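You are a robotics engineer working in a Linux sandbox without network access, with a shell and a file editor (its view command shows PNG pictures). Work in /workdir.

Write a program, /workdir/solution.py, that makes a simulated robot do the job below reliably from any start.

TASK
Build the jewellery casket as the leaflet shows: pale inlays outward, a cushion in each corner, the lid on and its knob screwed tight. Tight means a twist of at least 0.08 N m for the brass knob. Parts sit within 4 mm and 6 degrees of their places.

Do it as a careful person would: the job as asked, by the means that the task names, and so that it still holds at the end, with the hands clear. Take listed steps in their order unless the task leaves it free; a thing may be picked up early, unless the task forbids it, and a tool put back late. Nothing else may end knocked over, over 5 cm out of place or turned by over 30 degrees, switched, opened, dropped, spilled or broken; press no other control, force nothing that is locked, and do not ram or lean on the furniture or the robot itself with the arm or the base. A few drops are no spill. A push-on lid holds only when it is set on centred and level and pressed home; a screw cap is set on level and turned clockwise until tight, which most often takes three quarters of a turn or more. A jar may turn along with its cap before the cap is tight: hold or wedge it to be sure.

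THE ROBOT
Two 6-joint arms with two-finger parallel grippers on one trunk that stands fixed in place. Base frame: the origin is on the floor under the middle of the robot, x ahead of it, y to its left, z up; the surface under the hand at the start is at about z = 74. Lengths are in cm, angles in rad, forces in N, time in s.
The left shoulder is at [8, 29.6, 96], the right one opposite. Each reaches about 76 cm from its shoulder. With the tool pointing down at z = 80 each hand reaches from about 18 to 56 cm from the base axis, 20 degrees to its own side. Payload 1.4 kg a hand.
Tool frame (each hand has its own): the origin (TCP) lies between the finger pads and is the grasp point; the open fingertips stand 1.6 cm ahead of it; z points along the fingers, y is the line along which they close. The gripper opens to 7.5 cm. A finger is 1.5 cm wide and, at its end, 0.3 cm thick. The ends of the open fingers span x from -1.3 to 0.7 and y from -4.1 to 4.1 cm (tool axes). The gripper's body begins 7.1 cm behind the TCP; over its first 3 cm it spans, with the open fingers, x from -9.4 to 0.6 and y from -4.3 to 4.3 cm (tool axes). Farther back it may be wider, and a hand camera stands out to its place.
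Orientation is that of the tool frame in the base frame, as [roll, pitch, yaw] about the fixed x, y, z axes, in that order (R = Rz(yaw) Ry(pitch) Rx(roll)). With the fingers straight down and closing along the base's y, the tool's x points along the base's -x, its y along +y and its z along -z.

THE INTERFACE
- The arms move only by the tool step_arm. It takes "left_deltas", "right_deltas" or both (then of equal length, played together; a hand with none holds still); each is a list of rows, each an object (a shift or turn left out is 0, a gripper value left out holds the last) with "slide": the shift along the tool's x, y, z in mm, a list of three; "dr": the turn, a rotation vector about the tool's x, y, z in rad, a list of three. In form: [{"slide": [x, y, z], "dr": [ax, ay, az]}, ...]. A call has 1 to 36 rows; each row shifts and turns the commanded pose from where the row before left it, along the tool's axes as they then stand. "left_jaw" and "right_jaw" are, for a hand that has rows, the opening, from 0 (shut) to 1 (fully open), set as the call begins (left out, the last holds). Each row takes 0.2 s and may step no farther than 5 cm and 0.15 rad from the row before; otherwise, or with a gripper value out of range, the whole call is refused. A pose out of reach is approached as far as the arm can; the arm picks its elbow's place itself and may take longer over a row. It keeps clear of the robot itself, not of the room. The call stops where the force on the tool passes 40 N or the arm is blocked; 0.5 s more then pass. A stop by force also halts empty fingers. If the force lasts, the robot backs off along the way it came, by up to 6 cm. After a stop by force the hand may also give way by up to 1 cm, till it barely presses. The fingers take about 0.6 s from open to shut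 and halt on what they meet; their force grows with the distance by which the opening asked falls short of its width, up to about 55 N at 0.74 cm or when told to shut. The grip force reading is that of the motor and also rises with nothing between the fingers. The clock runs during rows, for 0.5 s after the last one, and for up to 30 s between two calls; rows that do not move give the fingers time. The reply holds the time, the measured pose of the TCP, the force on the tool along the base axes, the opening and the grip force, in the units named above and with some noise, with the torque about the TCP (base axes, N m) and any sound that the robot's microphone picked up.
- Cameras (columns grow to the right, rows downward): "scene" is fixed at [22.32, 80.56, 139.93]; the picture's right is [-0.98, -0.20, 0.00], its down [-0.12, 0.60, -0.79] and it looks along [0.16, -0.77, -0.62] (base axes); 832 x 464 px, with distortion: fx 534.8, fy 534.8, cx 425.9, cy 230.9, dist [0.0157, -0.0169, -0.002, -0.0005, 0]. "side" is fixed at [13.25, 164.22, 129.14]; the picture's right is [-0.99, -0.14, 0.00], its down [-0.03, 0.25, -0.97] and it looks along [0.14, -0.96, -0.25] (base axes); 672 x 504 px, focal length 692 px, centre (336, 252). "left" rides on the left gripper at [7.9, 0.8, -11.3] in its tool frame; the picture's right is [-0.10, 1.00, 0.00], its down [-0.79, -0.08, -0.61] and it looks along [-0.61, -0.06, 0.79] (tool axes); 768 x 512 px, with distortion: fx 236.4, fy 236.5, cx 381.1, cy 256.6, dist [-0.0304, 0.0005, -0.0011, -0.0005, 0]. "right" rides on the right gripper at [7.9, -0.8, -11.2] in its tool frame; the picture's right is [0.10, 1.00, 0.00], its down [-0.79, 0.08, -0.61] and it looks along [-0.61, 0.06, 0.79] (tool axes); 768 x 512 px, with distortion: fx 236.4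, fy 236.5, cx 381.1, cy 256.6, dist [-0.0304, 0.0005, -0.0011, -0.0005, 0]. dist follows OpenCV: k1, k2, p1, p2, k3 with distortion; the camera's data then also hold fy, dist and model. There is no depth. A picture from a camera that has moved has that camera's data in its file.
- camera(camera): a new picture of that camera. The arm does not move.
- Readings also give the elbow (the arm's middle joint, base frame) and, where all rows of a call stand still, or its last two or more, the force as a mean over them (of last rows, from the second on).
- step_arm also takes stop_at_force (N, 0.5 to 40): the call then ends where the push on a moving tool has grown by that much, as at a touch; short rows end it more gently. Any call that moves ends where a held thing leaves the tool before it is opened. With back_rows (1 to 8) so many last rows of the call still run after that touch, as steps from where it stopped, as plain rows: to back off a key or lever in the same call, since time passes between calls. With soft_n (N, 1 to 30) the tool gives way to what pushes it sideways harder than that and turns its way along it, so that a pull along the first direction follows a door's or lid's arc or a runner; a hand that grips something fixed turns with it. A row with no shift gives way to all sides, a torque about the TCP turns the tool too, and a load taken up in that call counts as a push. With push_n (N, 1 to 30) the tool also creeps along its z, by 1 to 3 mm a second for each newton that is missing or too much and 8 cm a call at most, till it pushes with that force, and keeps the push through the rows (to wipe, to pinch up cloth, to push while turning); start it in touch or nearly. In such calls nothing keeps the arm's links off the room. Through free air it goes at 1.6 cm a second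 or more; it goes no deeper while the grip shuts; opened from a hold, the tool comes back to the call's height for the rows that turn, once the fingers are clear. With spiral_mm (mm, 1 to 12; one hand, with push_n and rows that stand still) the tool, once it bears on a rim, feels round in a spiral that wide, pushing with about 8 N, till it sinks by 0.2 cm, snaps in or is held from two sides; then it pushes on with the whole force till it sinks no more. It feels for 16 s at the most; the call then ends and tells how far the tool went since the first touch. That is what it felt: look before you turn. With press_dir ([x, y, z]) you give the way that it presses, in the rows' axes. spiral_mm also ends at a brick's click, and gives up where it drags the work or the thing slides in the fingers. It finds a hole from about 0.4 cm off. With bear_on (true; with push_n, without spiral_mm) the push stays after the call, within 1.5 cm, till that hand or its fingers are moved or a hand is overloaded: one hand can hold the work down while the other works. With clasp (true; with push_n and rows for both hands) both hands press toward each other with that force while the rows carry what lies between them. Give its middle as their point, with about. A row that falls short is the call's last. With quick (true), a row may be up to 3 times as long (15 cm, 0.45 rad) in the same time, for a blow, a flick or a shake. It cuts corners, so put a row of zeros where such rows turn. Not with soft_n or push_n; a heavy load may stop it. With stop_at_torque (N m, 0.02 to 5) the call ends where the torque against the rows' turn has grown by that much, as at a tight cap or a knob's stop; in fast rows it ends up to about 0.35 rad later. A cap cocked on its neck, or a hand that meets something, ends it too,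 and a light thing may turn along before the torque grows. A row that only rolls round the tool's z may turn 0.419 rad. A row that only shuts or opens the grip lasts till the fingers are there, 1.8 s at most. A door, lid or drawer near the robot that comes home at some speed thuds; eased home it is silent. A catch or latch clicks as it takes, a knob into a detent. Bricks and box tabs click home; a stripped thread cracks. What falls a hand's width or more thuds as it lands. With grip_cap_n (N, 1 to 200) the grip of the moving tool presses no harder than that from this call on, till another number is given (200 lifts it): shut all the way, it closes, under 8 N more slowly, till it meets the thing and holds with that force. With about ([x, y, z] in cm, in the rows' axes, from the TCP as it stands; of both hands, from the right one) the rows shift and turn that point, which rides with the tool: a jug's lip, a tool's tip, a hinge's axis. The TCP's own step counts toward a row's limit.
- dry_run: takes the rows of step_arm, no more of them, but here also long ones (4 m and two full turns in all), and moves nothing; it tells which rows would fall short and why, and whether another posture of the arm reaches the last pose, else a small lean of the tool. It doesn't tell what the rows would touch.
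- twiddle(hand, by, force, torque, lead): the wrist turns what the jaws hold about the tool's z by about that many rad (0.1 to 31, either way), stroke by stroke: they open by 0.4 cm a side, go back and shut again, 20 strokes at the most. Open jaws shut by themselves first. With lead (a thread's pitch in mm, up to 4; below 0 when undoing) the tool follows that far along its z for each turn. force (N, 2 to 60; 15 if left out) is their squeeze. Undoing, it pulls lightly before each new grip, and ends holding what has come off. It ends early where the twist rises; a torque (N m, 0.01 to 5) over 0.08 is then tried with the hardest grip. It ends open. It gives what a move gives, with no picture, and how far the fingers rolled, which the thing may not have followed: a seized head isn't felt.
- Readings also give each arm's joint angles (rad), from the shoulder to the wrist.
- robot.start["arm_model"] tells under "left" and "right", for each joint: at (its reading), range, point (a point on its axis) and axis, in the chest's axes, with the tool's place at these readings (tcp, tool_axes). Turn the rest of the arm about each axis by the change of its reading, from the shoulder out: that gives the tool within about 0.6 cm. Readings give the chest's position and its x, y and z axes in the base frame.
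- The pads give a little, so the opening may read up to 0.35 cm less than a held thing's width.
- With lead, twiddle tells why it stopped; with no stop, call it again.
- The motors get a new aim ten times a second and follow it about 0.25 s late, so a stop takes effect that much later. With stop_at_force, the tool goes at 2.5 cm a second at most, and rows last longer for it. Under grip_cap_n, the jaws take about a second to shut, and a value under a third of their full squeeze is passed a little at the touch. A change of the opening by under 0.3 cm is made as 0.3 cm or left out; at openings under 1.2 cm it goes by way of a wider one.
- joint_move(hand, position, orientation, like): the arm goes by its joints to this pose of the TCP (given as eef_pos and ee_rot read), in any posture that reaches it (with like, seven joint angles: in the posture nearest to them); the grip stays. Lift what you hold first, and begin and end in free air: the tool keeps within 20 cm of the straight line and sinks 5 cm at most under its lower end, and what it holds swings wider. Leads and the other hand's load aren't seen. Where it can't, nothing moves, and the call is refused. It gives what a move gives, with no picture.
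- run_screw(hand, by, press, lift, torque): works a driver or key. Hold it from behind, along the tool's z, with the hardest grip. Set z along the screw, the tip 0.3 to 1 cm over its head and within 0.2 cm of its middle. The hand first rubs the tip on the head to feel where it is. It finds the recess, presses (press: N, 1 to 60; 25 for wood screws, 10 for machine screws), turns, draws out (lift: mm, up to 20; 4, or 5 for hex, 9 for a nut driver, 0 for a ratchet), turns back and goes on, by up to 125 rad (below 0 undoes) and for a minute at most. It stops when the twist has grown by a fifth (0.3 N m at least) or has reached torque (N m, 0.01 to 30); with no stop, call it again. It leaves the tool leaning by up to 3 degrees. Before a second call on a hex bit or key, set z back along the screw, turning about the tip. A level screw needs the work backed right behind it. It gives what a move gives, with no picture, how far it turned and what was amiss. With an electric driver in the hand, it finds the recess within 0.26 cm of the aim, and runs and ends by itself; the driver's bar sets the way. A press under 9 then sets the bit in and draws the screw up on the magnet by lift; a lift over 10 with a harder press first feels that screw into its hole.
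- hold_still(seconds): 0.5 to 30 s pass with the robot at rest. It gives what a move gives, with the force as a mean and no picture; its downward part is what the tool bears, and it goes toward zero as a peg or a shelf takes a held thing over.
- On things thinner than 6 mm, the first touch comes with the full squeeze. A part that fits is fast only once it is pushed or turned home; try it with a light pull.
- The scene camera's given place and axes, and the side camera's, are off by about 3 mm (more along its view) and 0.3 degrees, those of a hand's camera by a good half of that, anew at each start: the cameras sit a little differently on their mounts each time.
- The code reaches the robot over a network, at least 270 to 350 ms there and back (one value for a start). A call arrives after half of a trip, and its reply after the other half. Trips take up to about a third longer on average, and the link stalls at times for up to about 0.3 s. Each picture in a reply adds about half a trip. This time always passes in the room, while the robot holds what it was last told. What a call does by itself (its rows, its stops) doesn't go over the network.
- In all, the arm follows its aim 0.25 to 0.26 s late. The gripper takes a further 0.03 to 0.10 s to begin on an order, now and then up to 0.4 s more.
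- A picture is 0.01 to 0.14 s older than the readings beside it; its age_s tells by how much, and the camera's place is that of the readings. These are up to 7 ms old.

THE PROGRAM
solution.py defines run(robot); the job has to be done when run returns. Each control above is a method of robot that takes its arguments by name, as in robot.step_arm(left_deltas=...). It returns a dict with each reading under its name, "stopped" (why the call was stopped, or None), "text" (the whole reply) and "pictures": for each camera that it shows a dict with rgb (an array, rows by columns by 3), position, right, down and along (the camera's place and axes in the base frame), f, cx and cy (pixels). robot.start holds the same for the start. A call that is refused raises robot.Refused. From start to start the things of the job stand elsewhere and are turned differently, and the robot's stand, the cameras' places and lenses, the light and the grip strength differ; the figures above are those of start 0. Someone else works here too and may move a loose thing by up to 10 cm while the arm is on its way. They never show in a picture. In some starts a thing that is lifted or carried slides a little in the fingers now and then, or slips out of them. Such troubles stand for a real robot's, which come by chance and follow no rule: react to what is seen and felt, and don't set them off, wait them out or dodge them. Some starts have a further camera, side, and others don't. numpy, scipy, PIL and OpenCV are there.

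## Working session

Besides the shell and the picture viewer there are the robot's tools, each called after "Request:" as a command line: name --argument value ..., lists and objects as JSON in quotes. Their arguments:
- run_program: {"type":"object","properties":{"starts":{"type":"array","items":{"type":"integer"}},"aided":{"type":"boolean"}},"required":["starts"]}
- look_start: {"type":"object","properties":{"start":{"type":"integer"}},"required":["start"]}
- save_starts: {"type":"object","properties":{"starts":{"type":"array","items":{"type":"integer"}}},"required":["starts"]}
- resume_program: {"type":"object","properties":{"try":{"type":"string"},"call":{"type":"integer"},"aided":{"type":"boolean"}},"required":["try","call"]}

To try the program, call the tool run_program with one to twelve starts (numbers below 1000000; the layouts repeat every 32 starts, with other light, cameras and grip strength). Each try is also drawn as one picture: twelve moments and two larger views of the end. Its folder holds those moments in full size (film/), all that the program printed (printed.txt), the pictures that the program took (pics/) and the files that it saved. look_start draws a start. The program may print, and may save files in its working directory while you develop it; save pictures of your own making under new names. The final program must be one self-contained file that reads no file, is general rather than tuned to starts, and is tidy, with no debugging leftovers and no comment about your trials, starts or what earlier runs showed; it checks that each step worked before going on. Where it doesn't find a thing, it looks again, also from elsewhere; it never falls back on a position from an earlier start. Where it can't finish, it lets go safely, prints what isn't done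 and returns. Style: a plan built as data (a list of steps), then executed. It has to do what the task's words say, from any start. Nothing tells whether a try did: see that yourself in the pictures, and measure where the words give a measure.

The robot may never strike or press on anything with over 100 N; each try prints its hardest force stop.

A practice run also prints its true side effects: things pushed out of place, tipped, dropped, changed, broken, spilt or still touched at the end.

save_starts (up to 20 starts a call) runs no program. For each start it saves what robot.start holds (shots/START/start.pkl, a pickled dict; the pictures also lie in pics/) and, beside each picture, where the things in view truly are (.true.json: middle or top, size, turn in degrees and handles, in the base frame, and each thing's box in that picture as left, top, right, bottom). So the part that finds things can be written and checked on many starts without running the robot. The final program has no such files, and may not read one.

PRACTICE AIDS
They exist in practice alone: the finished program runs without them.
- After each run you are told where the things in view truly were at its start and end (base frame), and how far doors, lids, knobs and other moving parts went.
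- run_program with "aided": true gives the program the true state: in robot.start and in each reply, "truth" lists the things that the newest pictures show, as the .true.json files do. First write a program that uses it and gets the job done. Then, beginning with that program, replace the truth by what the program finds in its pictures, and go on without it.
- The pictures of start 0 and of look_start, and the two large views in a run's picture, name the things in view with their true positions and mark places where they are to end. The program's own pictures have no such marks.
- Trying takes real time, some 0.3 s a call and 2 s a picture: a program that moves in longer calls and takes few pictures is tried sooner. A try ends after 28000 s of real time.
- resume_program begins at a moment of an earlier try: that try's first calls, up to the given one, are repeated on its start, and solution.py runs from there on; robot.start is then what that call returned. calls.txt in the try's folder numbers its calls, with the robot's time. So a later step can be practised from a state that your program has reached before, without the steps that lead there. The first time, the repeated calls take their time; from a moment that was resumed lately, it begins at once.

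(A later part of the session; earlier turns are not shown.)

```bash
cd /workdir; cat src/find.py
```

```text
from itertools import islice, product
from see import *

# ---------------------------------------------------------------- finding things

STREWN = {'cushion': 4, 'knob': 1, 'post': 4}


def kit_as_laid_out(S):
    """The bench at S with the panels and dividers in their rack and the lid on its rest."""
    names = ('long panel',) * 2 + ('short panel',) * 2 + ('long divider',) + ('cross divider',) * 2
    racked = [Body(name, shape, S @ frame((RACK_X - k * RACK_PITCH, RACK_Y, MAT_Z)), True)
              for k, (name, shape) in enumerate(zip(names, RACKED))]
    return [Body('table', TABLE_TOP, S), Body('bench', BENCH, S, True), *racked, Body('lid', LID, S @ frame(LID_REST), True)]


def find_bench(view):
    """The bench frame as a fixed camera sees it, or None."""
    ground = np.c_[grid(np.arange(-26, 18, 1.5), np.arange(-42, 43, 1.5))]
    length, mat, _, _ = cast(kit_as_laid_out(np.eye(4)), 1e3 * Z, np.c_[ground, np.full(len(ground), MAT_Z - 1e3)])
    P = np.c_[ground, 1e3 + length * (MAT_Z - 1e3)]
    want = np.stack([np.select([mat == FELT, mat == TABLE], [1, -1], -0.3),
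                     np.select([mat == VELVET, mat == WALNUT], [6, -3], 0)], 1)
    maps = cv2.GaussianBlur(felt_and_velvet(view), (0, 0), 2)
    maps = np.pad(maps[1:-1, 1:-1], ((1, 1), (1, 1), (0, 0))).astype(np.float32)

    def pose(x):
        return frame((x[0], x[1], 0), rz(x[2]))

    def score(x):
        return (view.sample(view.project(apply(pose(x), P))[None], maps)[0] * want).sum()

    best = max(grid(np.arange(30, 72, 2.5), np.arange(-25, 26, 2.5), (-0.15, 0, 0.15)), key=score)
    for step in (1, 0.5, 0.2):
        best = max(best + grid(*[np.arange(-2, 3) * step * unit_ for unit_ in (1, 1, 0.04)]), key=score)
    bodies = kit_as_laid_out(pose(best))
    view.T = view.told
    share, count = align(view, [view], bodies, bodies[1:], [1, 1, 1, 0.01, 0.01, 0.01], (10, 6, 3, 2))
    S = view.told @ inv(view.T) @ pose(best)
    eye = view.told[:3, 3]
    centre = eye + (apply(S, MAT_Z * Z) - eye) * (MAT_Z - eye[2]) / (apply(S, MAT_Z * Z) - eye)[2]
    return pose((*centre[:2], heading(S))) if share > 0.45 and count > 200 else None


def ramp(x, zero, one):
    return np.clip((x - zero) / (one - zero), 0, 1)


def ground(S, P):
    """Height of the table, the mat or the casket's base under points."""
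    x, y, _ = apply(inv(S), P).T
    on_mat = (x > MAT_X[0]) & (x < MAT_X[1]) & (np.abs(y) < MAT_Y)
    return np.select([(np.abs(x) < 7.2) & (np.abs(y) < 9.6), on_mat], [FLOOR_Z, MAT_Z], TABLE_Z)


def clues(view, bodies):
    """At half size: how far each pixel speaks for an unknown post, cushion, knob or paper, and its known depth."""
    h, w = view.h // 2, view.w // 2
    uv = grid(np.arange(h), np.arange(w))[:, ::-1] * 2 + 0.5
    free = ~view.mask[:2 * h:2, :2 * w:2]
    depth, mat = np.zeros((h, w), np.float32), np.full((h, w), UNKNOWN)
    depth[free], hit, _, normal = cast(bodies, view.T[:3, 3], view.rays(uv[free.ravel()]))
    mat[free] = np.where(np.isin(hit, (BEECH, MAPLE)) & (normal[:, 2] < 0.5) | (hit == STEEL), WALNUT, hit)
    level = np.log(cv2.resize(view.rgb[:2 * h, :2 * w], (w, h), interpolation=cv2.INTER_AREA) + 8.)
    if (mat == FELT).sum() < 200:
        return np.zeros((h, w, 5), np.float32)
    level -= np.median(level[mat == FELT], 0)
    red, yellow, light = level[..., 0] - level[..., 1], level[..., 1] - level[..., 2], level.mean(2)

    def near(*materials):
        return cv2.dilate(np.isin(mat, materials).astype(np.uint8), np.ones((3, 3)))

    velvet = ramp(red - yellow, 0.6, 0.9)
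    dark = np.maximum(ramp(light - 1.5 * red, -0.45, -0.85), 1 - near(TABLE, BEECH, MAPLE, PAPER, UNKNOWN))
    brass = ramp(yellow - 0.8 * red + 0.15 * np.minimum(light + 0.3, 0), 0.03, 0.2) * ramp(red, 0.05, 0.15)
    walnut = ramp(red, 0.1, 0.22) * ramp(red + yellow, 0.1, 0.25) * (1 - velvet) * dark
    walnut *= 1 - brass * ramp(light, -0.8, -0.4)
    paper = ramp(yellow + red, 0.2, 0.08) * ramp(red, 0.05, 0.1) * ramp(light, -0.6, -0.3)
    maps = [match * (1 - near(material)) * (1 - 0.3 * near(PAPER, UNKNOWN)) - (1 - match) * doubt for match, material, doubt
            in ((walnut, WALNUT, 1), (velvet, VELVET, 1), (brass, BRASS, 0.4), (paper, UNKNOWN, 1))]
    return np.dstack([*maps, depth]).astype(np.float32)


def support(sights, P, kind):
    """From -1 to 1: how well the views agree that the points are filled by that kind of thing."""
    flat, total, weight = P.reshape(-1, 3), 0, 0.8
    for view, maps in sights:
        C = apply(inv(view.T), flat)
        u, v = np.round((view.pixels(C).T - 0.5) / 2).astype(int)
        inside = (u >= 0) & (v >= 0) & (u < maps.shape[1]) & (v < maps.shape[0]) & (np.abs(C[:, 0]) < 2 * C[:, 2])
        found = maps[v * inside, u * inside]
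        seen = inside & (found[:, -1] > C[:, 2] - 0.3)
        total, weight = total + found[:, kind] * seen, weight + seen * np.maximum(np.abs(found[:, kind]), 0.3)
    return (total / weight).reshape(P.shape[:-1])


def find_leaflet(S, views, bodies):
    """The leaflet, where its lower part shows as paper against the table."""
    sights = [(view, clues(view, bodies)) for view in views]
    sheet = grid((0,), np.arange(-20, 21, 2.), (0.4, 1, 2, 4, 7, 10))

    def pose(x):
        return S @ frame((x[0], x[1], TABLE_Z), rz(x[2]) @ ry(LEAFLET_LEAN))

    def best_of(options):
        return options[support(sights, np.array([apply(pose(x), points) for x in options]), 3).dot(weight).argmax()]

    around = np.vstack([grid((0,), (-23, -22, 22, 23), (0.4, 1, 2, 4, 7, 10)),
                        grid((-1, -2), np.arange(-20, 21, 2.), (0,)) @ ry(LEAFLET_LEAN)])
    points, weight = np.vstack([sheet, around]), np.r_[np.ones(len(sheet)), -np.ones(len(around))]
    best = best_of(grid(np.arange(13, 28, 1.), np.arange(-21, 22, 3.), np.arange(-0.4, 0.41, 0.05)))
    for step in (1, 0.4):
        best = best_of(best + grid(*[np.arange(-3, 4) * step * scale for scale in (0.6, 1.2, 0.03)]))
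    return Body('leaflet', LEAFLET, pose(best))


def candidates(S, sights, bodies, name):
    """Yields the likeliest poses of unknown things of that name, each with a score."""
    cell, heights = 0.3, np.arange(0.8, 6, 0.7)
    table = next(b.T for b in bodies if b.name == 'table')
    area = grid((TABLE_EDGE - 1, 24), (-48, 48), (0,))
    lo, hi = np.sort(np.vstack([area, apply(inv(S) @ table, area)]), 0)[[0, -1]]
    xs, ys = np.arange(max(lo[0], 16.6 - S[0, 3]), hi[0], cell), np.arange(lo[1], hi[1], cell)
    P = apply(S, grid(xs, ys, (0,)))
    P[:, 2] = ground(S, P)
    P, layers = P.reshape(len(xs), len(ys), 3), {}

    def filled(points, least=-1):
        """For each place on the ground, the mean support at these points about it."""
        total = 0
        for x, y, z in points:
            k = np.abs(heights - z).argmin()
            if k not in layers:
                layer = support(sights, P + heights[k] * Z, ('post', 'cushion', 'knob').index(name))
                for leaflet in (b for b in bodies if b.name == 'leaflet'):
                    behind, along, _ = np.moveaxis(apply(inv(leaflet.T), P + heights[k] * Z), -1, 0)
                    layer[(behind > -0.5) & (np.abs(along) < 21)] = -0.3
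                layers[k] = np.pad(cv2.blur(layer.astype(np.float32), (3, 3)), 16)
            i, j = 16 + round(x / cell), 16 + round(y / cell)
            total = total + layers[k][i:i + len(xs), j:j + len(ys)].clip(least)
        return total / len(points)

    if name == 'post':
        poses = [np.eye(4)] + [frame(z * Z, rz(yaw) @ ry(tilt * DEG)) @ frame(-3.3 * Z)
                               for z, tilt in ((POST_HALF, 90), (1.9, 90), (2.5, 60))
                               for yaw in np.arange(12 if tilt == 90 else 24) * np.pi / 12]
        core, around = grid((0,), (0,), (1.5, 2.5, 3.5, 4.5, 5.5)), grid((0,), (-1.9, 1.9), (1.5, 3.5, 5.5))
        scores = [np.minimum(filled(apply(T, core[:3])), filled(apply(T, core[2:]))) - 0.1 * (T[2, 3] > 1 or T[2, 2] > 0.1)
                  - filled(np.vstack([apply(T, around), apply(T, around @ rz(np.pi / 2))[3:]]), 0) for T in poses]
        scores[0] += 0.2
    else:
        inner, outer, levels = (1.5, 3.6, (0.8, 2.2)) if name == 'cushion' else (0.8, 2.4, (1.5, 2.2))
        poses = [np.eye(4)]
        scores = [filled(turned([(r, z) for r in (inner / 2, inner) for z in levels])[::5])
                  - filled(turned([(outer, z) for z in levels])[::4], 0)]
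    borne = (apply(inv(table), P)[..., 0] > TABLE_EDGE + 0.3) | (P[..., 2] > TABLE_Z)
    scores = np.array([cv2.GaussianBlur(score, (0, 0), 1) for score in scores]) * borne
    while scores.max() > 0.05:
        k, i, j = np.unravel_index(scores.argmax(), scores.shape)
        yield frame(P[i, j], S[:3, :3]) @ poses[k], scores.max()
        reach = {'post': 3.4 if k else 2, 'cushion': 3.8, 'knob': 2.5}[name]
        scores[:, np.linalg.norm(P - P[i, j], axis=2) < reach] = 0


def overlaps(body, others):
    """Whether the core of a body would lie inside, or right against, any of the others."""
    bounds = body.shape.bounds
    core = apply(body.T, bounds.mean(0) + grid(*[(-0.3, 0, 0.3)] * 3) * np.maximum(bounds[1] - bounds[0], 2.4))
    return any((b.shape.material(apply(inv(b.T), core)) != AIR).mean() > 0.2 for b in others)


def upright(T):
    return T[2, 2] > 0.9


def resting_poses(S, body):
    """The ways that a thing which was only roughly found may lie."""
    T = body.T
    if body.name == 'post' and not upright(T):
        middle = frame(3.3 * Z)
        ends = [T, T @ frame(6.6 * Z, rx(np.pi))][:1 + (T[2, 2] < 0.3)]
        return [end @ middle @ frame(R=rx(a)) @ inv(middle) for end in ends for a in (-0.1, 0, 0.1)]
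    rim = apply(T, turned([(3.2, 0)]))
    if body.name != 'cushion':
        return [frame((*T[:2, 3], z), T[:3, :3]) @ frame(R=rz(a)) for z in set(ground(S, (rim + T[:3, 3]) / 2))
                for a in (np.arange(4) * np.pi / 8 if body.name == 'post' else (0,))]
    fall = ((ground(S, rim).mean() - ground(S, rim))[:, None] * (rim - T[:3, 3])).sum(0)
    leans = [T]
    if fall.any():
        leans.append(frame(np.r_[T[:2, 3], 74.8], expm(0.4 * unit(np.cross(Z, fall))) @ T[:3, :3]))
    return [lean @ frame(R=rz(a)) for lean in leans for a in np.arange(5) * np.pi / 10]


def turn_by_grooves(post, views, bodies, evidence):
    """Turns a post about its axis by quarters till its grooves are where the views have uneven faces.

    The evidence from earlier views is a vector toward the grooved faces; the post keeps the sum in its own frame.
    """
    across, others = (-0.66, 0.66, -0.24, 0, 0.24), [b for b in bodies if b is not post]
    patches = [(grid((-POST_HALF,), across, np.arange(2, 5.8, 0.6)), -X), (grid((-0.74, -0.66), across, (POST_TALL,)), Z)]
    turns = [post.T @ frame(R=rz(k * np.pi / 2)) for k in range(4)]
    for T, view, (patch, normal) in product(turns, views, patches):
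        P, eye = apply(T, patch), view.T[:3, 3]
        facing = unit(eye - P.mean(0)) @ T[:3, :3] @ normal
        if facing > 0.2 and view.shows(P).all() and (cast(others, eye, P - eye)[0] > 1).all():
            uv, rim = view.project(P), np.abs(patch[:, 1]) > 0.5
            tones = tone(view.sample(uv[None])[0])
            middle = [tones[patch[:, 1] == a].mean(0) - tones[rim].mean(0) for a in across[2:]]
            size = np.linalg.norm(uv[patch[:, 1] == across[0]] - uv[patch[:, 1] == across[1]], axis=1).mean()
            uneven = ramp(np.linalg.norm(middle, axis=1).mean(), 0.02, 0.25) - 0.25
            evidence = evidence - ramp(size, 3, 15) * facing * uneven * T[:3, 0]
    post.T = min(turns, key=lambda T: evidence @ T[:3, :2] @ (1, 1))
    post.grooves = (evidence @ post.T[:3, :3]).clip(-1, 0) * (1, 1, 0)


def find_button(view, cushion, bodies, reach=1.0):
    """Where a view has the brass button in the plane of a cushion's top, in the cushion's frame; or None."""
    top = grid(*[np.arange(-reach, reach + 0.01, 0.05)] * 2, (CUSHION_TALL + 0.1,))
    rings = turned([(0.08, 0), (0.17, 0), (0.62, 0)])[::5]
    P, eye = apply(cushion.T, top), view.T[:3, 3]
    top = top[view.shows(P) & (cast([b for b in bodies if b is not cushion], eye, P - eye)[0] > 1)]
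    if not len(top):
        return None
    colours = np.log(view.sample(view.project(apply(cushion.T, top[:, None] + rings))) + 8)
    pallor = colours[..., 1] - colours[..., 0]
    contrast = pallor[:, :16].mean(1) - np.sort(pallor[:, 16:], 1)[:, -2]
    weight = (contrast - 0.6 * contrast.max()).clip(0) * (np.linalg.norm(top - top[contrast.argmax()], axis=1) < 0.4)
    note('button', contrast.max(), 10 * top[contrast.argmax(), :2])  # dev
    return weight @ top * (1, 1, 0) / weight.sum() if contrast.max() > 0.2 else None


def refine(body, views, bodies, starts=None, span=0.3):
    """Fits a strewn thing to the views, from the best of some poses and of shifts within a span."""
    views = [view for view in views if view.shows(apply(body.T, grid(*body.shape.bounds.T))).any()]
    sigma = {'post': [0.4, 0.4, 0.03, 0.004, 0.004, 0.3] if upright(body.T) else [0.3, 0.3, 0.5, 0.12, 0.12, 0.05],
             'cushion': [0.5, 0.5, 0.3, 0.2, 0.2, 0.3], 'knob': [0.4, 0.4, 0.03, 0.02, 0.02, 0.01]}[body.name]
    evidence = body.T[:3, :3] @ body.grooves
    best_fit(body, views, bodies, starts or [body.T], grid(*[np.arange(-span, span + 0.01, 0.15)] * 2, (0,)), sigma)
    if body.name == 'post':
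        turn_by_grooves(body, views, bodies, evidence)
        align(body, views, bodies, [body], sigma, (2,))
    if body.name == 'cushion':
        levels = ground(next(b.T for b in bodies if b.name == 'bench'), apply(body.T, turned([(1.9, 0)])))
        if levels.min() == levels.max():
            body.T = frame((*body.middle()[:2], levels[0]), rz(heading(body.T)))
            align(body, views, bodies, [body], [0.5, 0.5, 0.01, 0.003, 0.003, 0.3], (3, 2))
    body.merit = merit(body, views, bodies)


def find_loose(S, views, bodies, name, shape, count):
    """Up to so many things of that name that the views show and that are not among the bodies yet."""
    sights, found = [(view, clues(view, bodies)) for view in views], []
    for T, score in islice(candidates(S, sights, bodies, name), 2 * count + 3):
        body = Body(name, shape, T)
        if score < 0.1 or len(found) >= count and score + 0.8 < found[count - 1][0]:
            break
        known = bodies + [b for _, b in found]
        refine(body, views, known + [body], resting_poses(S, body), 1.35)
        note('candidate', name, score, body.merit, body.grooves, apply(inv(S), body.middle()), body.T[2, 2], overlaps(body, known))  # dev
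        if body.merit > 0.04 and not overlaps(body, known):
            found = sorted(found + [(score + 2.5 * body.merit, body)], key=lambda f: -f[0])
    return [body for _, body in found[:count]]
```

```bash
cd /workdir; cat src/see.py; cat src/arm.py; cat src/devtools.py
```

```text
from functools import cached_property
import cv2
from kit import *

# ---------------------------------------------------------------- fitting the model to pictures

# Slices through a finger in the tool frame: z, least x, greatest x, inner y, outer y.
FINGER = np.array([(1.6, -0.5, 0.7, 0.0, 0.3), (0.0, -2.0, 0.8, 0.07, 0.87), (-2.0, -4.0, 0.85, 0.16, 1.66),
                   (-4.3, -8.5, 1.0, 0.26, 2.76), (-6.9, -9.2, 0.7, 0.3, 2.8)])
# The outline that a hand's camera sees of a wide open finger: up the pad's far edge, round the tip and down its back.
FINGER_OUTLINE = np.array([(-4, 3.95, -2), (-0.5, 3.73, 1.56), (0.6, 3.8, 1.56), (0.6, 4.06, 1.56), (0.6, 4.33, -0.15),
                           (0.6, 4.68, -1.6)])


class View:
    """A picture, with the camera's pose as told and as fitted (T)."""

    def __init__(self, picture):
        self.rgb = np.asarray(picture['rgb'], np.uint8)
        self.h, self.w = self.rgb.shape[:2]
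        self.f = np.array([picture['f'], picture.get('fy', picture['f'])])
        self.c = np.array([picture['cx'], picture['cy']])
        self.dist = np.array(picture.get('dist', np.zeros(5)), float)
        U, _, V = np.linalg.svd(np.stack([picture['right'], picture['down'], picture['along']], 1))
        self.told = self.T = frame(picture['position'], U @ V)
        self.mask, self.sure = np.zeros((self.h, self.w), bool), True

    def pixels(self, C):
        """Pixels of points given in the camera's frame."""
        xy = np.clip(C[..., :2] / np.maximum(C[..., 2:], 1e-3), -2.6, 2.6)
        x, y = xy[..., 0], xy[..., 1]
        k1, k2, p1, p2, k3 = self.dist
        r = x * x + y * y
        g = 1 + r * (k1 + r * (k2 + r * k3))
        return np.stack([x * g + 2 * p1 * x * y + p2 * (r + 2 * x * x),
                         y * g + p1 * (r + 2 * y * y) + 2 * p2 * x * y], -1) * self.f + self.c

    def project(self, P):
        return self.pixels(apply(inv(self.T), P))

    def rays(self, uv):
        C = np.ones((len(uv), 3))
        C[:, :2] = (uv - self.c) / self.f
        for _ in range(4):
            C[:, :2] += (uv - self.pixels(C)) / self.f
        return C @ self.T[:3, :3].T

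    def shows(self, P, margin=3):
        """Which points lie inside the picture and off the masked part."""
        C = apply(inv(self.T), P)
        uv = self.pixels(C)
        spread = np.linalg.norm(C[:, :2] / np.maximum(C[:, 2:], 1e-3) * self.f / (self.w, self.h), axis=1)
        ok = ((C[:, 2] > 2) & (spread < 0.9) & (uv > margin).all(1)
              & (uv < (self.w - 1 - margin, self.h - 1 - margin)).all(1))
        u, v = np.round(uv[ok]).astype(int).T
        ok[ok] = ~self.mask[v, u]
        return ok

    @cached_property
    def colours(self):
        return self.rgb.astype(np.float32)

    @cached_property
    def yellowness(self):
        """A grey picture in which brass is light, whatever it mirrors."""
        ratio = cv2.medianBlur((self.colours[..., 1] + 10) / (self.colours[..., 2] + 10), 3)
        return np.dstack([50 * ratio.clip(0.5, 2.2) - 12] * 3)

    def sample(self, uv, image=None):
        uv, image = uv.astype(np.float32), self.colours if image is None else image
        return cv2.remap(image, uv[..., 0], uv[..., 1], cv2.INTER_LINEAR, borderMode=cv2.BORDER_REPLICATE)

    def mask_out(self, solids, margin):
        """Masks convex solids, each given by its corners."""
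        mask = self.mask.astype(np.uint8)
        for P in solids:
            cv2.fillConvexPoly(mask, cv2.convexHull(np.round(self.project(P)).astype(np.int32)), 1)
        self.mask = cv2.dilate(mask, np.ones((margin, margin))) > 0


def gripper_solids(gap):
    """The corners of the convex pieces of the fingers and the gripper's body, in the tool frame."""
    solids = [grid((-9, 1.0), (-5, 5), (-7.5, -5.7)), grid((-8, 0.8), (-3.6, 3.6), (-13, -7))]
    for side in (-1, 1):
        rings = [grid(s[1:3], side * (gap / 2 + s[3:]), s[:1]) for s in FINGER]
        solids += [np.vstack(pair) for pair in zip(rings, rings[1:])]
    return solids


def tone(colour):
    """Log brightness and red-green balance: what edges are told by."""
    level = np.log(colour + 12)
    return np.stack([level.mean(-1), 2.5 * (level[..., 1] - level[..., 0])], -1)


def outline(view, skins):
    """Evenly spread points and directions along the outline that convex skins have in a view."""
    points, directions = [], []
    hulls = [P[cv2.convexHull(view.project(P).astype(np.float32), returnPoints=False)[:, 0]] for P in skins]
    for P in hulls:
        D = np.roll(P, -1, 0) - P
        ends = np.r_[0, np.cumsum(np.linalg.norm(D, axis=1))]
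        at = np.interp(np.arange(0.1, ends[-1], 0.3 / len(skins)), ends, np.arange(len(ends)))
        i = at.astype(int)
        rim = P[i] + (at - i)[:, None] * D[i]
        others = [view.project(other).astype(np.float32) for other in hulls if other is not P]
        free = [all(cv2.pointPolygonTest(other, uv, False) < 0 for other in others) for uv in view.project(rim).tolist()]
        points.append(rim[free])
        directions.append(unit(D[i])[free])
    return np.vstack(points), np.vstack(directions)


def visible_edges(view, bodies, wanted, room=2.0):
    """Edge points of the wanted bodies that show a clean step, with their normals and that step."""
    rounded = bool(wanted[0].shape.skins)
    if rounded:
        P, D = outline(view, [apply(wanted[0].T, skin) for skin in wanted[0].shape.skins])
        bodies = [b for b in bodies if b is not wanted[0]]
    else:
        P = np.vstack([apply(b.T, b.shape.P) for b in wanted])
        D = np.vstack([b.shape.D @ b.T[:3, :3].T for b in wanted])
    eye = view.T[:3, 3]
    i = np.flatnonzero(view.shows(P))
    rays = P[i] - eye
    i = i[cast(bodies, eye, rays)[0] > 1 - (0.3 if rounded else 0.03) / np.linalg.norm(rays, axis=1)]
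    uv = view.project(P[i])
    normal = unit(view.project(P[i] + 0.01 * D[i]) - uv)[:, ::-1] * (1, -1)
    if wanted[0].shape is KNOB:
        return P[i], normal, np.tile((-0.4, 0.), (len(i), 1))
    probes = uv[:, None] + np.array([-room, -0.25, 0.25, room])[:, None] * normal[:, None]
    _, mat, _, N = cast(bodies, eye, view.rays(probes.reshape(-1, 2)))
    mat, N = mat.reshape(-1, 4), N.reshape(-1, 4, 3)
    if rounded:
        mat[:, :2], N[:, :2] = wanted[0].shape.mat[0], 0.5 * Z
    even = ((mat[:, ::2] == mat[:, 1::2]) & (np.abs(N[:, ::2] - N[:, 1::2]).sum(2) < 0.3)).all(1)
    shade = tone(COLOURS[mat[:, 1:3]] * (0.55 + 0.45 * N[:, 1:3, 2:].clip(-0.5, 1)))
    step = shade[:, 1] - shade[:, 0]
    ok = even & (np.linalg.norm(step, axis=1) > 0.2) & ((mat != UNKNOWN).all(1) | (not wanted[0].firm))
    return P[i][ok], normal[ok], step[ok]


def finger_edges(view):
    """Edge points of both open fingers, with their normals and steps, for a view posed in the tool frame."""
    sides = list(zip(FINGER_OUTLINE, FINGER_OUTLINE[1:], (12, 4, 2, 8, 7)))
    P = np.vstack([np.linspace(a, b, n + 2)[1:-1] for a, b, n in sides])
    D = np.vstack([np.tile(unit(b - a), (n, 1)) for a, b, n in sides])
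    P, D = np.vstack([P, P * (1, -1, 1)]), np.vstack([D, D * (-1, 1, -1)])
    return P, unit(view.project(P + 0.01 * D) - view.project(P))[:, ::-1] * (1, -1), np.tile((0.6, 0.), (len(P), 1))


def find_edges(view, P, normal, step, reach):
    """Searches along each normal for the expected step; gives its pixel and a weight."""
    def profile(at, offsets):
        line = at[:, None] + offsets[:, None] * normal[:, None]
        return sum(view.sample(line + a * normal[:, None, ::-1] * (-1, 1)) for a in (-1.2, 0, 1.2)) / 3

    if not len(P):
        return np.zeros((0, 2)), np.zeros(0)
    pitch, k = (0.5, 3) if reach < 9 else (1.0, 2)
    n = round(reach / pitch) + k + 1
    offsets, at = np.arange(-n, n + 1) * pitch, view.project(P)
    tones = tone(profile(at, offsets))
    rise, e = tones[:, 2 * k:] - tones[:, :-2 * k], unit(step)[:, None]
    score = (rise * e).sum(2) - 0.4 * np.abs(rise[..., 0] * e[..., 1] - rise[..., 1] * e[..., 0])
    offsets, peak = offsets[k:-k], np.zeros(score.shape, bool)
    peak[:, 1:-1] = (score[:, 1:-1] >= score[:, :-2]) & (score[:, 1:-1] > score[:, 2:])
    worth = np.minimum(score / np.linalg.norm(step, axis=1)[:, None], 1) * np.exp(-0.5 * (offsets / reach) ** 2)
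    worth = np.where(peak & (score > 0.12), worth, 0)
    at, worth = at + offsets[worth.argmax(1), None] * normal, worth.max(1)
    near = np.arange(-5, 6) * 0.5
    for _ in range(2 if reach < 9 else 0):
        c = profile(at, near)
        w = np.maximum((np.diff(c, axis=1) * (c[:, 8] - c[:, 2])[:, None]).sum(2), 0) ** 2 * np.hanning(12)[1:-1]
        at = at + ((w * (near[1:] - 0.25)).sum(1) / (w.sum(1) + 1e-9))[:, None] * normal
    return at, np.where(worth > 0.2, np.minimum(1.5 * worth, 1), 0)


def tones_across(view, body, P, normal, shifts):
    """For each shift of a body's edge points, the tones at two pixels on either side of each."""
    line = view.project(P + shifts[:, None])[:, :, None] + np.array([-2, -1, 1, 2])[:, None] * normal[:, None]
    image = view.yellowness if body.shape is KNOB else view.colours
    return tone(view.sample(line.reshape(len(shifts), -1, 2), image)).reshape(len(shifts), -1, 4, 2)


def align_brass(knob, views, bodies, root, prior):
    """Shifts the knob till its outline best parts yellow from less yellow; root weighs its way from the prior."""
    for step in (0.1, 0.03):
        shifts = grid(*[np.arange(-4, 5) * step] * 3)
        total = -0.3 * ((apply(inv(prior), knob.T[:3, 3] + shifts) @ root[:, :3].T) ** 2).sum(1)
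        for view in views:
            P, normal, _ = visible_edges(view, bodies, [knob])
            if len(P):
                level = tones_across(view, knob, P, normal, shifts)[..., 0]
                total += (level @ (0.5, 0.5, -0.5, -0.5)).clip(-0.3, 0.45).sum(1)
        knob.T = shifted(knob.T, shifts[total.argmax()])


def align(thing, views, bodies, wanted, sigma, reaches, prior=None):
    """Moves thing (a view, or the one wanted body) till the wanted edges lie on those in the views.

    sigma is how far it may be from the prior along and about its own axes, as six numbers or as a
    root of their covariance. Gives the share of edge points that match, and how many do.
    """
    prior = thing.T if prior is None else prior
    root = np.linalg.inv(np.diag(sigma) if np.ndim(sigma) == 1 else sigma)
    if wanted[0].shape is KNOB:
        return align_brass(thing, views, bodies, root, prior)
    return align_edges(thing, views, lambda view: visible_edges(view, bodies, wanted), root, reaches, prior)


def align_edges(thing, views, edges, root, reaches, prior):
    """Does the work of align, given a function that tells the edges that a view should show."""
    def misses(T):
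        out = []
        for view, (P, normal, at) in zip(views, found):
            to_camera = inv(T) if thing is view else inv(view.T) @ T @ inv(start)
            out.append(((view.pixels(apply(to_camera, P)) - at) * normal).sum(1))
        return np.concatenate(out)

    for reach in reaches:
        start, found, weight = thing.T, [], []
        for view in views:
            P, normal, step = edges(view)
            at, w = find_edges(view, P, normal, step, reach)
            found.append((P, normal, at))
            weight.append(w)
        weight = np.concatenate([[], *weight])
        if weight.sum() < 4:
            return 0., 0
        for scale in (reach / 2, reach / 3, reach / 5, max(reach / 8, 0.4)):
            r = misses(thing.T)
            J = np.stack([(misses(moved(thing.T, 1e-4 * d)) - r) / 1e-4 for d in np.eye(6)], 1)
            w = weight / (1 + (r / scale) ** 2) ** 2 / max(scale, 0.7) ** 2
            off = twist(np.eye(4), inv(prior) @ thing.T)
            thing.T = moved(thing.T, -np.linalg.solve(J.T @ (J * w[:, None]) + root.T @ root,
                                                      J.T @ (w * r) + root.T @ root @ off))
    matched = (np.abs(misses(thing.T)) < 1) & (weight > 0)
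    return matched.mean(), matched.sum()


def agreement(body, views, bodies, shifts=np.zeros((1, 3))):
    """For each shift, how many more of a body's edge points the views bear out than not; and how many they show."""
    total, count = np.zeros(len(shifts)), 0
    for view in views:
        P, normal, step = visible_edges(view, bodies, [body], 1.5)
        if len(P):
            tones = tones_across(view, body, P, normal, shifts)
            rise = ((tones[:, :, 2:] - tones[:, :, :2]) * unit(step)[:, None]).sum(3).max(2)
            total += (np.clip(rise / (0.6 * np.linalg.norm(step, axis=1).clip(0, 0.6)), -0.3, 1) - 0.45).sum(1)
            count += len(P)
    return total, count


def merit(body, views, bodies):
    """About 0.3 for a body that is where the views show it, and below zero for one that is not."""
    score, count = agreement(body, views, bodies)
    return score[0] / (count + 20)


def best_fit(body, views, bodies, starts, shifts, sigma, tries=3):
    """Fits a body from the most promising of some poses, each tried with all the shifts; gives its merit."""
    tried, fits = [], []
    for body.T in starts:
        scores, _ = agreement(body, views, bodies, shifts)
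        tried.append((scores.max(), shifted(body.T, shifts[scores.argmax()])))
    for _, body.T in sorted(tried, key=lambda fit: -fit[0])[:tries]:
        align(body, views, bodies, [body], sigma, (5, 3, 2))
        fits.append((agreement(body, views, bodies)[0], body.T))
    body.T = max(fits, key=lambda fit: fit[0])[1]
    return merit(body, views, bodies)


def felt_and_velvet(view):
    """How green and how red each pixel is, each from 0 to 1."""
    r, g, b = np.moveaxis(np.log(cv2.GaussianBlur(view.colours, (0, 0), 1.2) + 6), -1, 0)
    return np.dstack([np.minimum(g - r + 0.03, g - b - 0.05) / 0.08, (r - 2 * g + b - 0.5) / 0.2]).clip(0, 1)


def aim_roughly(view, bodies, span=0.14):
    """Turns the camera till felt and velvet lie where the picture has them."""
    uv = grid(np.arange(4, view.w, 9), np.arange(4, view.h, 9))
    rays = view.rays(uv[~view.mask[uv[:, 1], uv[:, 0]]].astype(float))
    length, mat, _, _ = cast(bodies, view.T[:3, 3], rays)
    known = (mat != UNKNOWN) & (length < 90)
    if known.sum() < 50:
        return
    P = (view.T[:3, 3] + length[:, None] * rays)[known]
    want = np.stack([np.where(mat[known] == FELT, 1, -1), np.where(mat[known] == VELVET, 2, -1)], 1)
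    maps = np.dstack([cv2.GaussianBlur(felt_and_velvet(view), (0, 0), 3), np.ones((view.h, view.w))])
    maps[view.mask] = 0
    maps = np.pad(maps[1:-1, 1:-1], ((1, 1), (1, 1), (0, 0))).astype(np.float32)

    def score(T):
        m = view.sample(view.pixels(apply(inv(T), P))[None], maps)[0]
        return ((2 * m[:, :2] - m[:, 2:]) * want).sum() / max(m[:, 2].sum(), 0.7 * len(P))

    for step, n in ((span / 3, 3), (span / 7, 1), (span / 14, 1)):
        turns = grid(*[np.arange(-n, n + 1) * step] * 3)
        view.T = max((moved(view.T, np.r_[0, 0, 0, turn]) for turn in turns), key=score)
from contextlib import suppress
from geom import *

# ---------------------------------------------------------------- the arms

# How far each joint's command leads its reading while it turns up, and while it turns down (rad).
LEAD_UP = np.array([0.008, 0.023, 0.0135, 0.0115, 0.0115, 0.014])
LEAD_DOWN = np.array([-0.008, -0.031, -0.018, -0.012, -0.011, -0.014])
STIFFNESS = np.array([8000, 8000, 8000, 1000, 1000, 1000])
BACKLASH = np.array([0.0033, 0.001, 0.001, 0.001, 0.003, 0.0015])
PLAY = BACKLASH * (1, 0, 0, 0, 1, 1)
# The joints that are nudged; a jolt of the command turns each by a share of what it has beyond its bite.
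LIGHT = np.array([0, 3, 4, 5])
BITE, JOLT_SHARE = np.array([0.018, 0.018, 0.021, 0.015]), np.array([0.48, 0.42, 0.36, 0.42])


class Chain:
    """Closed-form kinematics of one arm: swing, shoulder, elbow, wrist pitch, wrist lean and roll."""

    def __init__(self, model, chest):
        points, axes = np.array(model['point']) + chest, np.array(model['axis'])
        tool = frame(np.array(model['tcp']) + chest, np.array(model['tool_axes']).T)
        wrist = points[5] + axes[5] * ((points[6] - points[5]) @ axes[5])
        self.base = np.r_[points[0, :2], points[1, 2]]
        self.offset = np.linalg.norm((points[1] - points[0])[:2])
        self.links = np.linalg.norm(np.diff([points[1], points[3], points[4], wrist], axis=0), axis=1)
        self.wrist = apply(inv(tool), wrist)
        self.q0, self.at = self.inverse(tool), np.delete(model['at'], 2)
        self.sign = np.sign((self.joints(self.q0)[1] * np.delete(axes, 2, 0)).sum(1))
        span = np.delete(model['range'], 2, 0) - self.at[:, None]
        self.limits = np.sort(self.q0[:, None] + self.sign[:, None] * span, 1)

    def joints(self, q):
        """A point on each joint's axis, those axes, and the tool's pose."""
        swing, pitch = rz(q[0]), np.cumsum(q[1:4])
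        steps = np.stack([self.links * np.sin(pitch), np.zeros(3), self.links * np.cos(pitch)], 1)
        points = self.base + np.cumsum(np.vstack([self.offset * X, steps]), 0) @ swing.T
        hand = swing @ ry(pitch[2] - np.pi)
        R = hand @ rx(q[4]) @ DOWN @ rz(q[5])
        return (np.vstack([self.base, points, points[3]]), np.array([Z, *[swing[:, 1]] * 3, hand[:, 0], R[:, 2]]),
                frame(points[3] - R @ self.wrist, R))

    def forward(self, q):
        return self.joints(q)[2]

    def jacobian(self, q, point=(0, 0, 0)):
        points, axes, T = self.joints(q)
        return np.hstack([np.cross(axes, apply(T, point) - points), axes]).T

    def inverse(self, T):
        """Joints for a pose; beyond reach the elbow's angle comes out negative."""
        wrist = apply(T, self.wrist) - self.base
        swing = np.arctan2(wrist[1], wrist[0])
        M = rz(-swing) @ T[:3, :3]
        pitch, lean = np.arctan2(M[0, 2], M[2, 2]) % (2 * np.pi), np.arcsin(np.clip(M[1, 2], -1, 1))
        upper, fore, last = self.links
        out = np.hypot(*wrist[:2]) - self.offset - last * np.sin(pitch)
        up = wrist[2] - last * np.cos(pitch)
        bend = (out * out + up * up - upper ** 2 - fore ** 2) / (2 * upper * fore)
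        elbow = np.arccos(max(bend, -1)) if bend <= 1 else -np.sqrt(2 * (bend - 1))
        shoulder = np.arctan2(out, up) - np.arctan2(fore * np.sin(elbow), upper + fore * np.cos(elbow))
        roll = heading((ry(pitch - np.pi) @ rx(lean) @ DOWN).T @ M)
        return np.array([swing, shoulder, elbow, pitch - shoulder - elbow, lean, roll])


class Calibration:
    """Learns from the hand's camera where the tool truly is for given joint readings."""

    # Joint offsets, tool shift, stand shift, backlash, sag, stand tilt, joint gains.
    SIGMA = np.repeat([0.05, 1.0, 0.7, 0.001, 0.01, 0.005, 0.01], [6, 3, 3, 6, 5, 2, 6])
    WEIGHT = np.repeat([12., 250.], 3)
    TYPICAL = np.array([0, 0.8, 1.3, 1.0, 0, 0])

    def __init__(self, chain):
        self.chain, self.theta = chain, np.zeros(len(self.SIGMA))
        self.sights, self.latest = [], None

    def features(self, q, slack):
        J, T, pitch = self.chain.jacobian(q), self.chain.forward(q), np.sin(np.cumsum(q[1:4]))
        ahead, aside, _ = T[:3, 2] @ rz(q[0])
        sag = J[:, [1, 1, 2, 3, 4]] * (pitch[0], pitch[1], pitch[1], 0.3 * pitch[2] + 0.7 * ahead, aside)
        T = twisted(T, -J @ (slack * PLAY))
        return T, np.hstack([J, np.vstack([T[:3, :3], np.zeros((3, 3))]), np.eye(6)[:, :3], J * slack, sag,
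                             np.eye(6)[:, 3:5], J * (q - self.TYPICAL)]) * self.SIGMA

    def tool(self, q, slack):
        T, F = self.features(q, slack)
        error = F @ self.theta
        if self.latest is not None:
            where, rest = self.latest
            distance, angle = apart(where, T)
            error = error + rest * np.exp(-(distance / 12) ** 2 - (angle / 0.5) ** 2)
        return twisted(T, error)

    def learn(self, q, slack, true):
        T, F = self.features(q, slack)
        error = twist(T, true)
        self.sights = [s for s in self.sights if (np.array(apart(s[0], T)) > (1.0, 0.1)).any()]
        self.sights.append((T, F * self.WEIGHT[:, None], error * self.WEIGHT))
        A, y = np.vstack([s[1] for s in self.sights]), np.concatenate([s[2] for s in self.sights])
        self.theta = np.linalg.solve(A.T @ A + np.eye(A.shape[1]), A.T @ y)
        self.latest = T, error - F @ self.theta


class Arm:
    """One arm: keeps track of its command and moves the tool by its true pose."""

    def __init__(self, robot, side):
        self.robot, self.side = robot, side
        self.chain = Chain(robot.start['arm_model'][side], np.array(robot.start['chest position']))
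        self.calibration = Calibration(self.chain)
        self.q, self.slack, self.load = self.chain.q0, np.zeros(6), np.zeros(3)
        self.take(robot.start)
        self.command, self.aim, self.astray = self.q, self.chain.forward(self.q), False

    def take(self, reply):
        """Reads a reply: the position is steady, the angles are not, so the two are blended."""
        side, self.reply = self.side, reply
        self.read = frame(reply[side + '_eef_pos'], Rotation.from_euler('xyz', reply[side + '_ee_rot']).as_matrix())
        chain = self.chain
        q = chain.q0 + chain.sign * (np.delete(reply[side + '_joint angles'], 2) - chain.at)
        weight = np.repeat([1 / 0.006, 1 / 0.001], 3)
        A = np.vstack([chain.jacobian(q) * weight[:, None], np.eye(6) / 0.001])
        miss = np.r_[twist(chain.forward(q), self.read) * weight, np.zeros(6)]
        self.turn_to(q + np.linalg.lstsq(A, miss, rcond=None)[0])
        self.gap, self.squeeze = reply[side + '_finger_gap'], reply[side + '_finger_force']
        self.force = np.array(reply[side + '_contact_force'])

    def turn_to(self, q):
        self.q, self.slack = q, np.clip(self.slack + (q - self.q) / BACKLASH, -1, 1)

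    @property
    def tool(self):
        return self.calibration.tool(self.q, self.slack)

    def joints_for(self, T, slack=None, rounds=4):
        """The joint readings at which the tool truly is at T."""
        slack, q = self.slack if slack is None else slack, self.chain.inverse(T)
        for _ in range(rounds):
            q = self.chain.inverse(self.chain.forward(q) @ inv(self.calibration.tool(q, slack)) @ T)
        return q

    def effort(self, q, point, force):
        """How far the command must be ahead for a point of the tool to push with that force."""
        return force @ self.chain.jacobian(q, point)[:3] / STIFFNESS

    def lead(self, q, way):
        """How far the command must be ahead for each joint to turn that way; way 0 is at ease."""
        load = np.ones(6)
        load[1] = np.hypot(*(apply(self.chain.forward(q), self.chain.wrist) - self.chain.base)[:2]) / 45
        friction = load * ((LEAD_UP + LEAD_DOWN) + (LEAD_UP - LEAD_DOWN) * np.clip(way, -1, 1)) / 2
        return friction + self.effort(q, (0, 0, 1.2), self.load)

    def rows(self, commands, step=4.8, turn=0.145):
        """The rows that take the tool's command through joint commands, and the pose where they leave it.

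        The controller rounds each row, so the next one makes up for that.
        """
        rows, last = [], self.aim
        for q in commands:
            for T in between(last, self.chain.forward(q), step, turn):
                x = twist(np.eye(4), inv(last) @ T)
                x = np.r_[x[:3].round(2), x[3:].round(3)] * (np.abs(x).max() > 0.006 or np.abs(x[3:]).max() > 0.0006)
                rows.append({'slide': (10 * x[:3]).tolist(), 'dr': x[3:].tolist()})
                last = moved(last, x)
        return rows, last

    def permits(self, commands):
        """Whether the controller would play these commands in full."""
        rows, _ = self.rows(commands[::-1 - len(commands) // 36][::-1], 400, 7)
        return 'fall short' not in self.robot.dry_run(**{self.side + '_deltas': rows})['text']

    def send(self, commands, jaw=None, **options):
        """Plays joint commands; tells why they were cut short, if they were."""
        rows, aim = self.rows(commands)
        if jaw is not None:
            options[self.side + '_jaw'] = float(np.clip(jaw / 7.5, 0, 1))
        for i in range(0, len(rows), 36):
            self.take(self.robot.step_arm(**{self.side + '_deltas': rows[i:i + 36]}, **options))
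            if self.reply['stopped'] or 'out of reach' in self.reply['text']:
                self.command, self.aim, self.astray = self.q, self.chain.forward(self.q), True
                return self.reply['stopped'] or 'out of reach'
        self.command, self.aim = commands[-1], aim
        return None

    def rebase(self):
        """Makes the command known again, which a stop or many rows leave in doubt; to be done in free air."""
        q = self.q + self.lead(self.q, 0)
        T = self.chain.forward(q)
        with suppress(self.robot.Refused):
            self.take(self.robot.joint_move(hand=self.side, position=T[:3, 3].tolist(), like=self.reply[self.side + '_joint angles'],
                                            orientation=Rotation.from_matrix(T[:3, :3]).as_euler('xyz').tolist()))
            note('rebase', (self.q + self.lead(self.q, 0) - q) * 1e3)  # dev
            self.command, self.aim, self.astray = q, T, False
"""Development only: logging. Lines that end in '# dev' are stripped by build.py."""
import numpy as np, pickle, time, zlib
np.set_printoptions(precision=2,suppress=True,linewidth=200)
MM=np.array([10,10,10,57.3,57.3,57.3])
NOTES=[]; STATE=dict(calls=0,shots=0,quiet=False)
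def note(*a,**k):
    if 'view' in k:
        v=k.pop('view'); k['T']=v.T.copy(); k['mask']=zlib.compress(np.packbits(v.mask).tobytes()); k['shot']=STATE['shots']; v.call=STATE['calls']
    if 'body' in k:
        b=k.pop('body'); k['name']=b.name; k['pose']=b.T.copy(); k['of_shot']=STATE['shots']
    NOTES.append((STATE['calls'],a,k))
    if not STATE['quiet']:
        with open('notes.txt','a') as f: print(f"[{STATE['calls']}]",*[round(float(x),3) if isinstance(x,(float,np.floating)) else x for x in a],file=f)
class Spy:
    def __init__(s,robot): s._r=robot; s.start=robot.start; s.Refused=robot.Refused; s.log=[]
    def __getattr__(s,n):
        if n.startswith('__'): raise AttributeError(n)
        f=getattr(s._r,n)
        def g(**k):
            STATE['calls']+=1; STATE['shots']+=n=='camera'; r=f(**k); s.log.append((n,k,{a:b for a,b in r.items() if a!='pictures'}))
            t=[l for l in r['text'].split('\n') if not l.startswith(('stops so far','time_s','left_','right_','chest','left joints','right joints'))]
            if n not in('camera','dry_run') and t or 'short' in r['text']: note('TEXT',t)
            return r
        return g
    def save(s): pickle.dump(dict(log=s.log,start=s.start,notes=NOTES),open('log.pkl','wb'))
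class _P(pickle.Pickler):
    def persistent_id(s,o):
        if isinstance(o,Spy): return 'robot'
        if type(o).__name__=='Shape':
            import kit; return [n for n,v in vars(kit).items() if v is o][0]
        if type(o).__name__=='View': return 'view'
def checkpoint(job,label=''):
    note('CHECKPOINT',label)
    with open(f"ck{STATE['calls']:04d}.pkl",'wb') as f: _P(f).dump(job.__dict__)
def restore(job,robot):
    import kit,json
    if robot.start['time_s']<1: return False
    path=json.load(open('/workdir/resume.json'))['file']
    class U(pickle.Unpickler):
        def persistent_load(s,n): return robot if n=='robot' else None if n=='view' else getattr(kit,n)
    job.__dict__.update(U(open(path,'rb')).load()); STATE['calls']=int(path[-8:-4])
    return True
```

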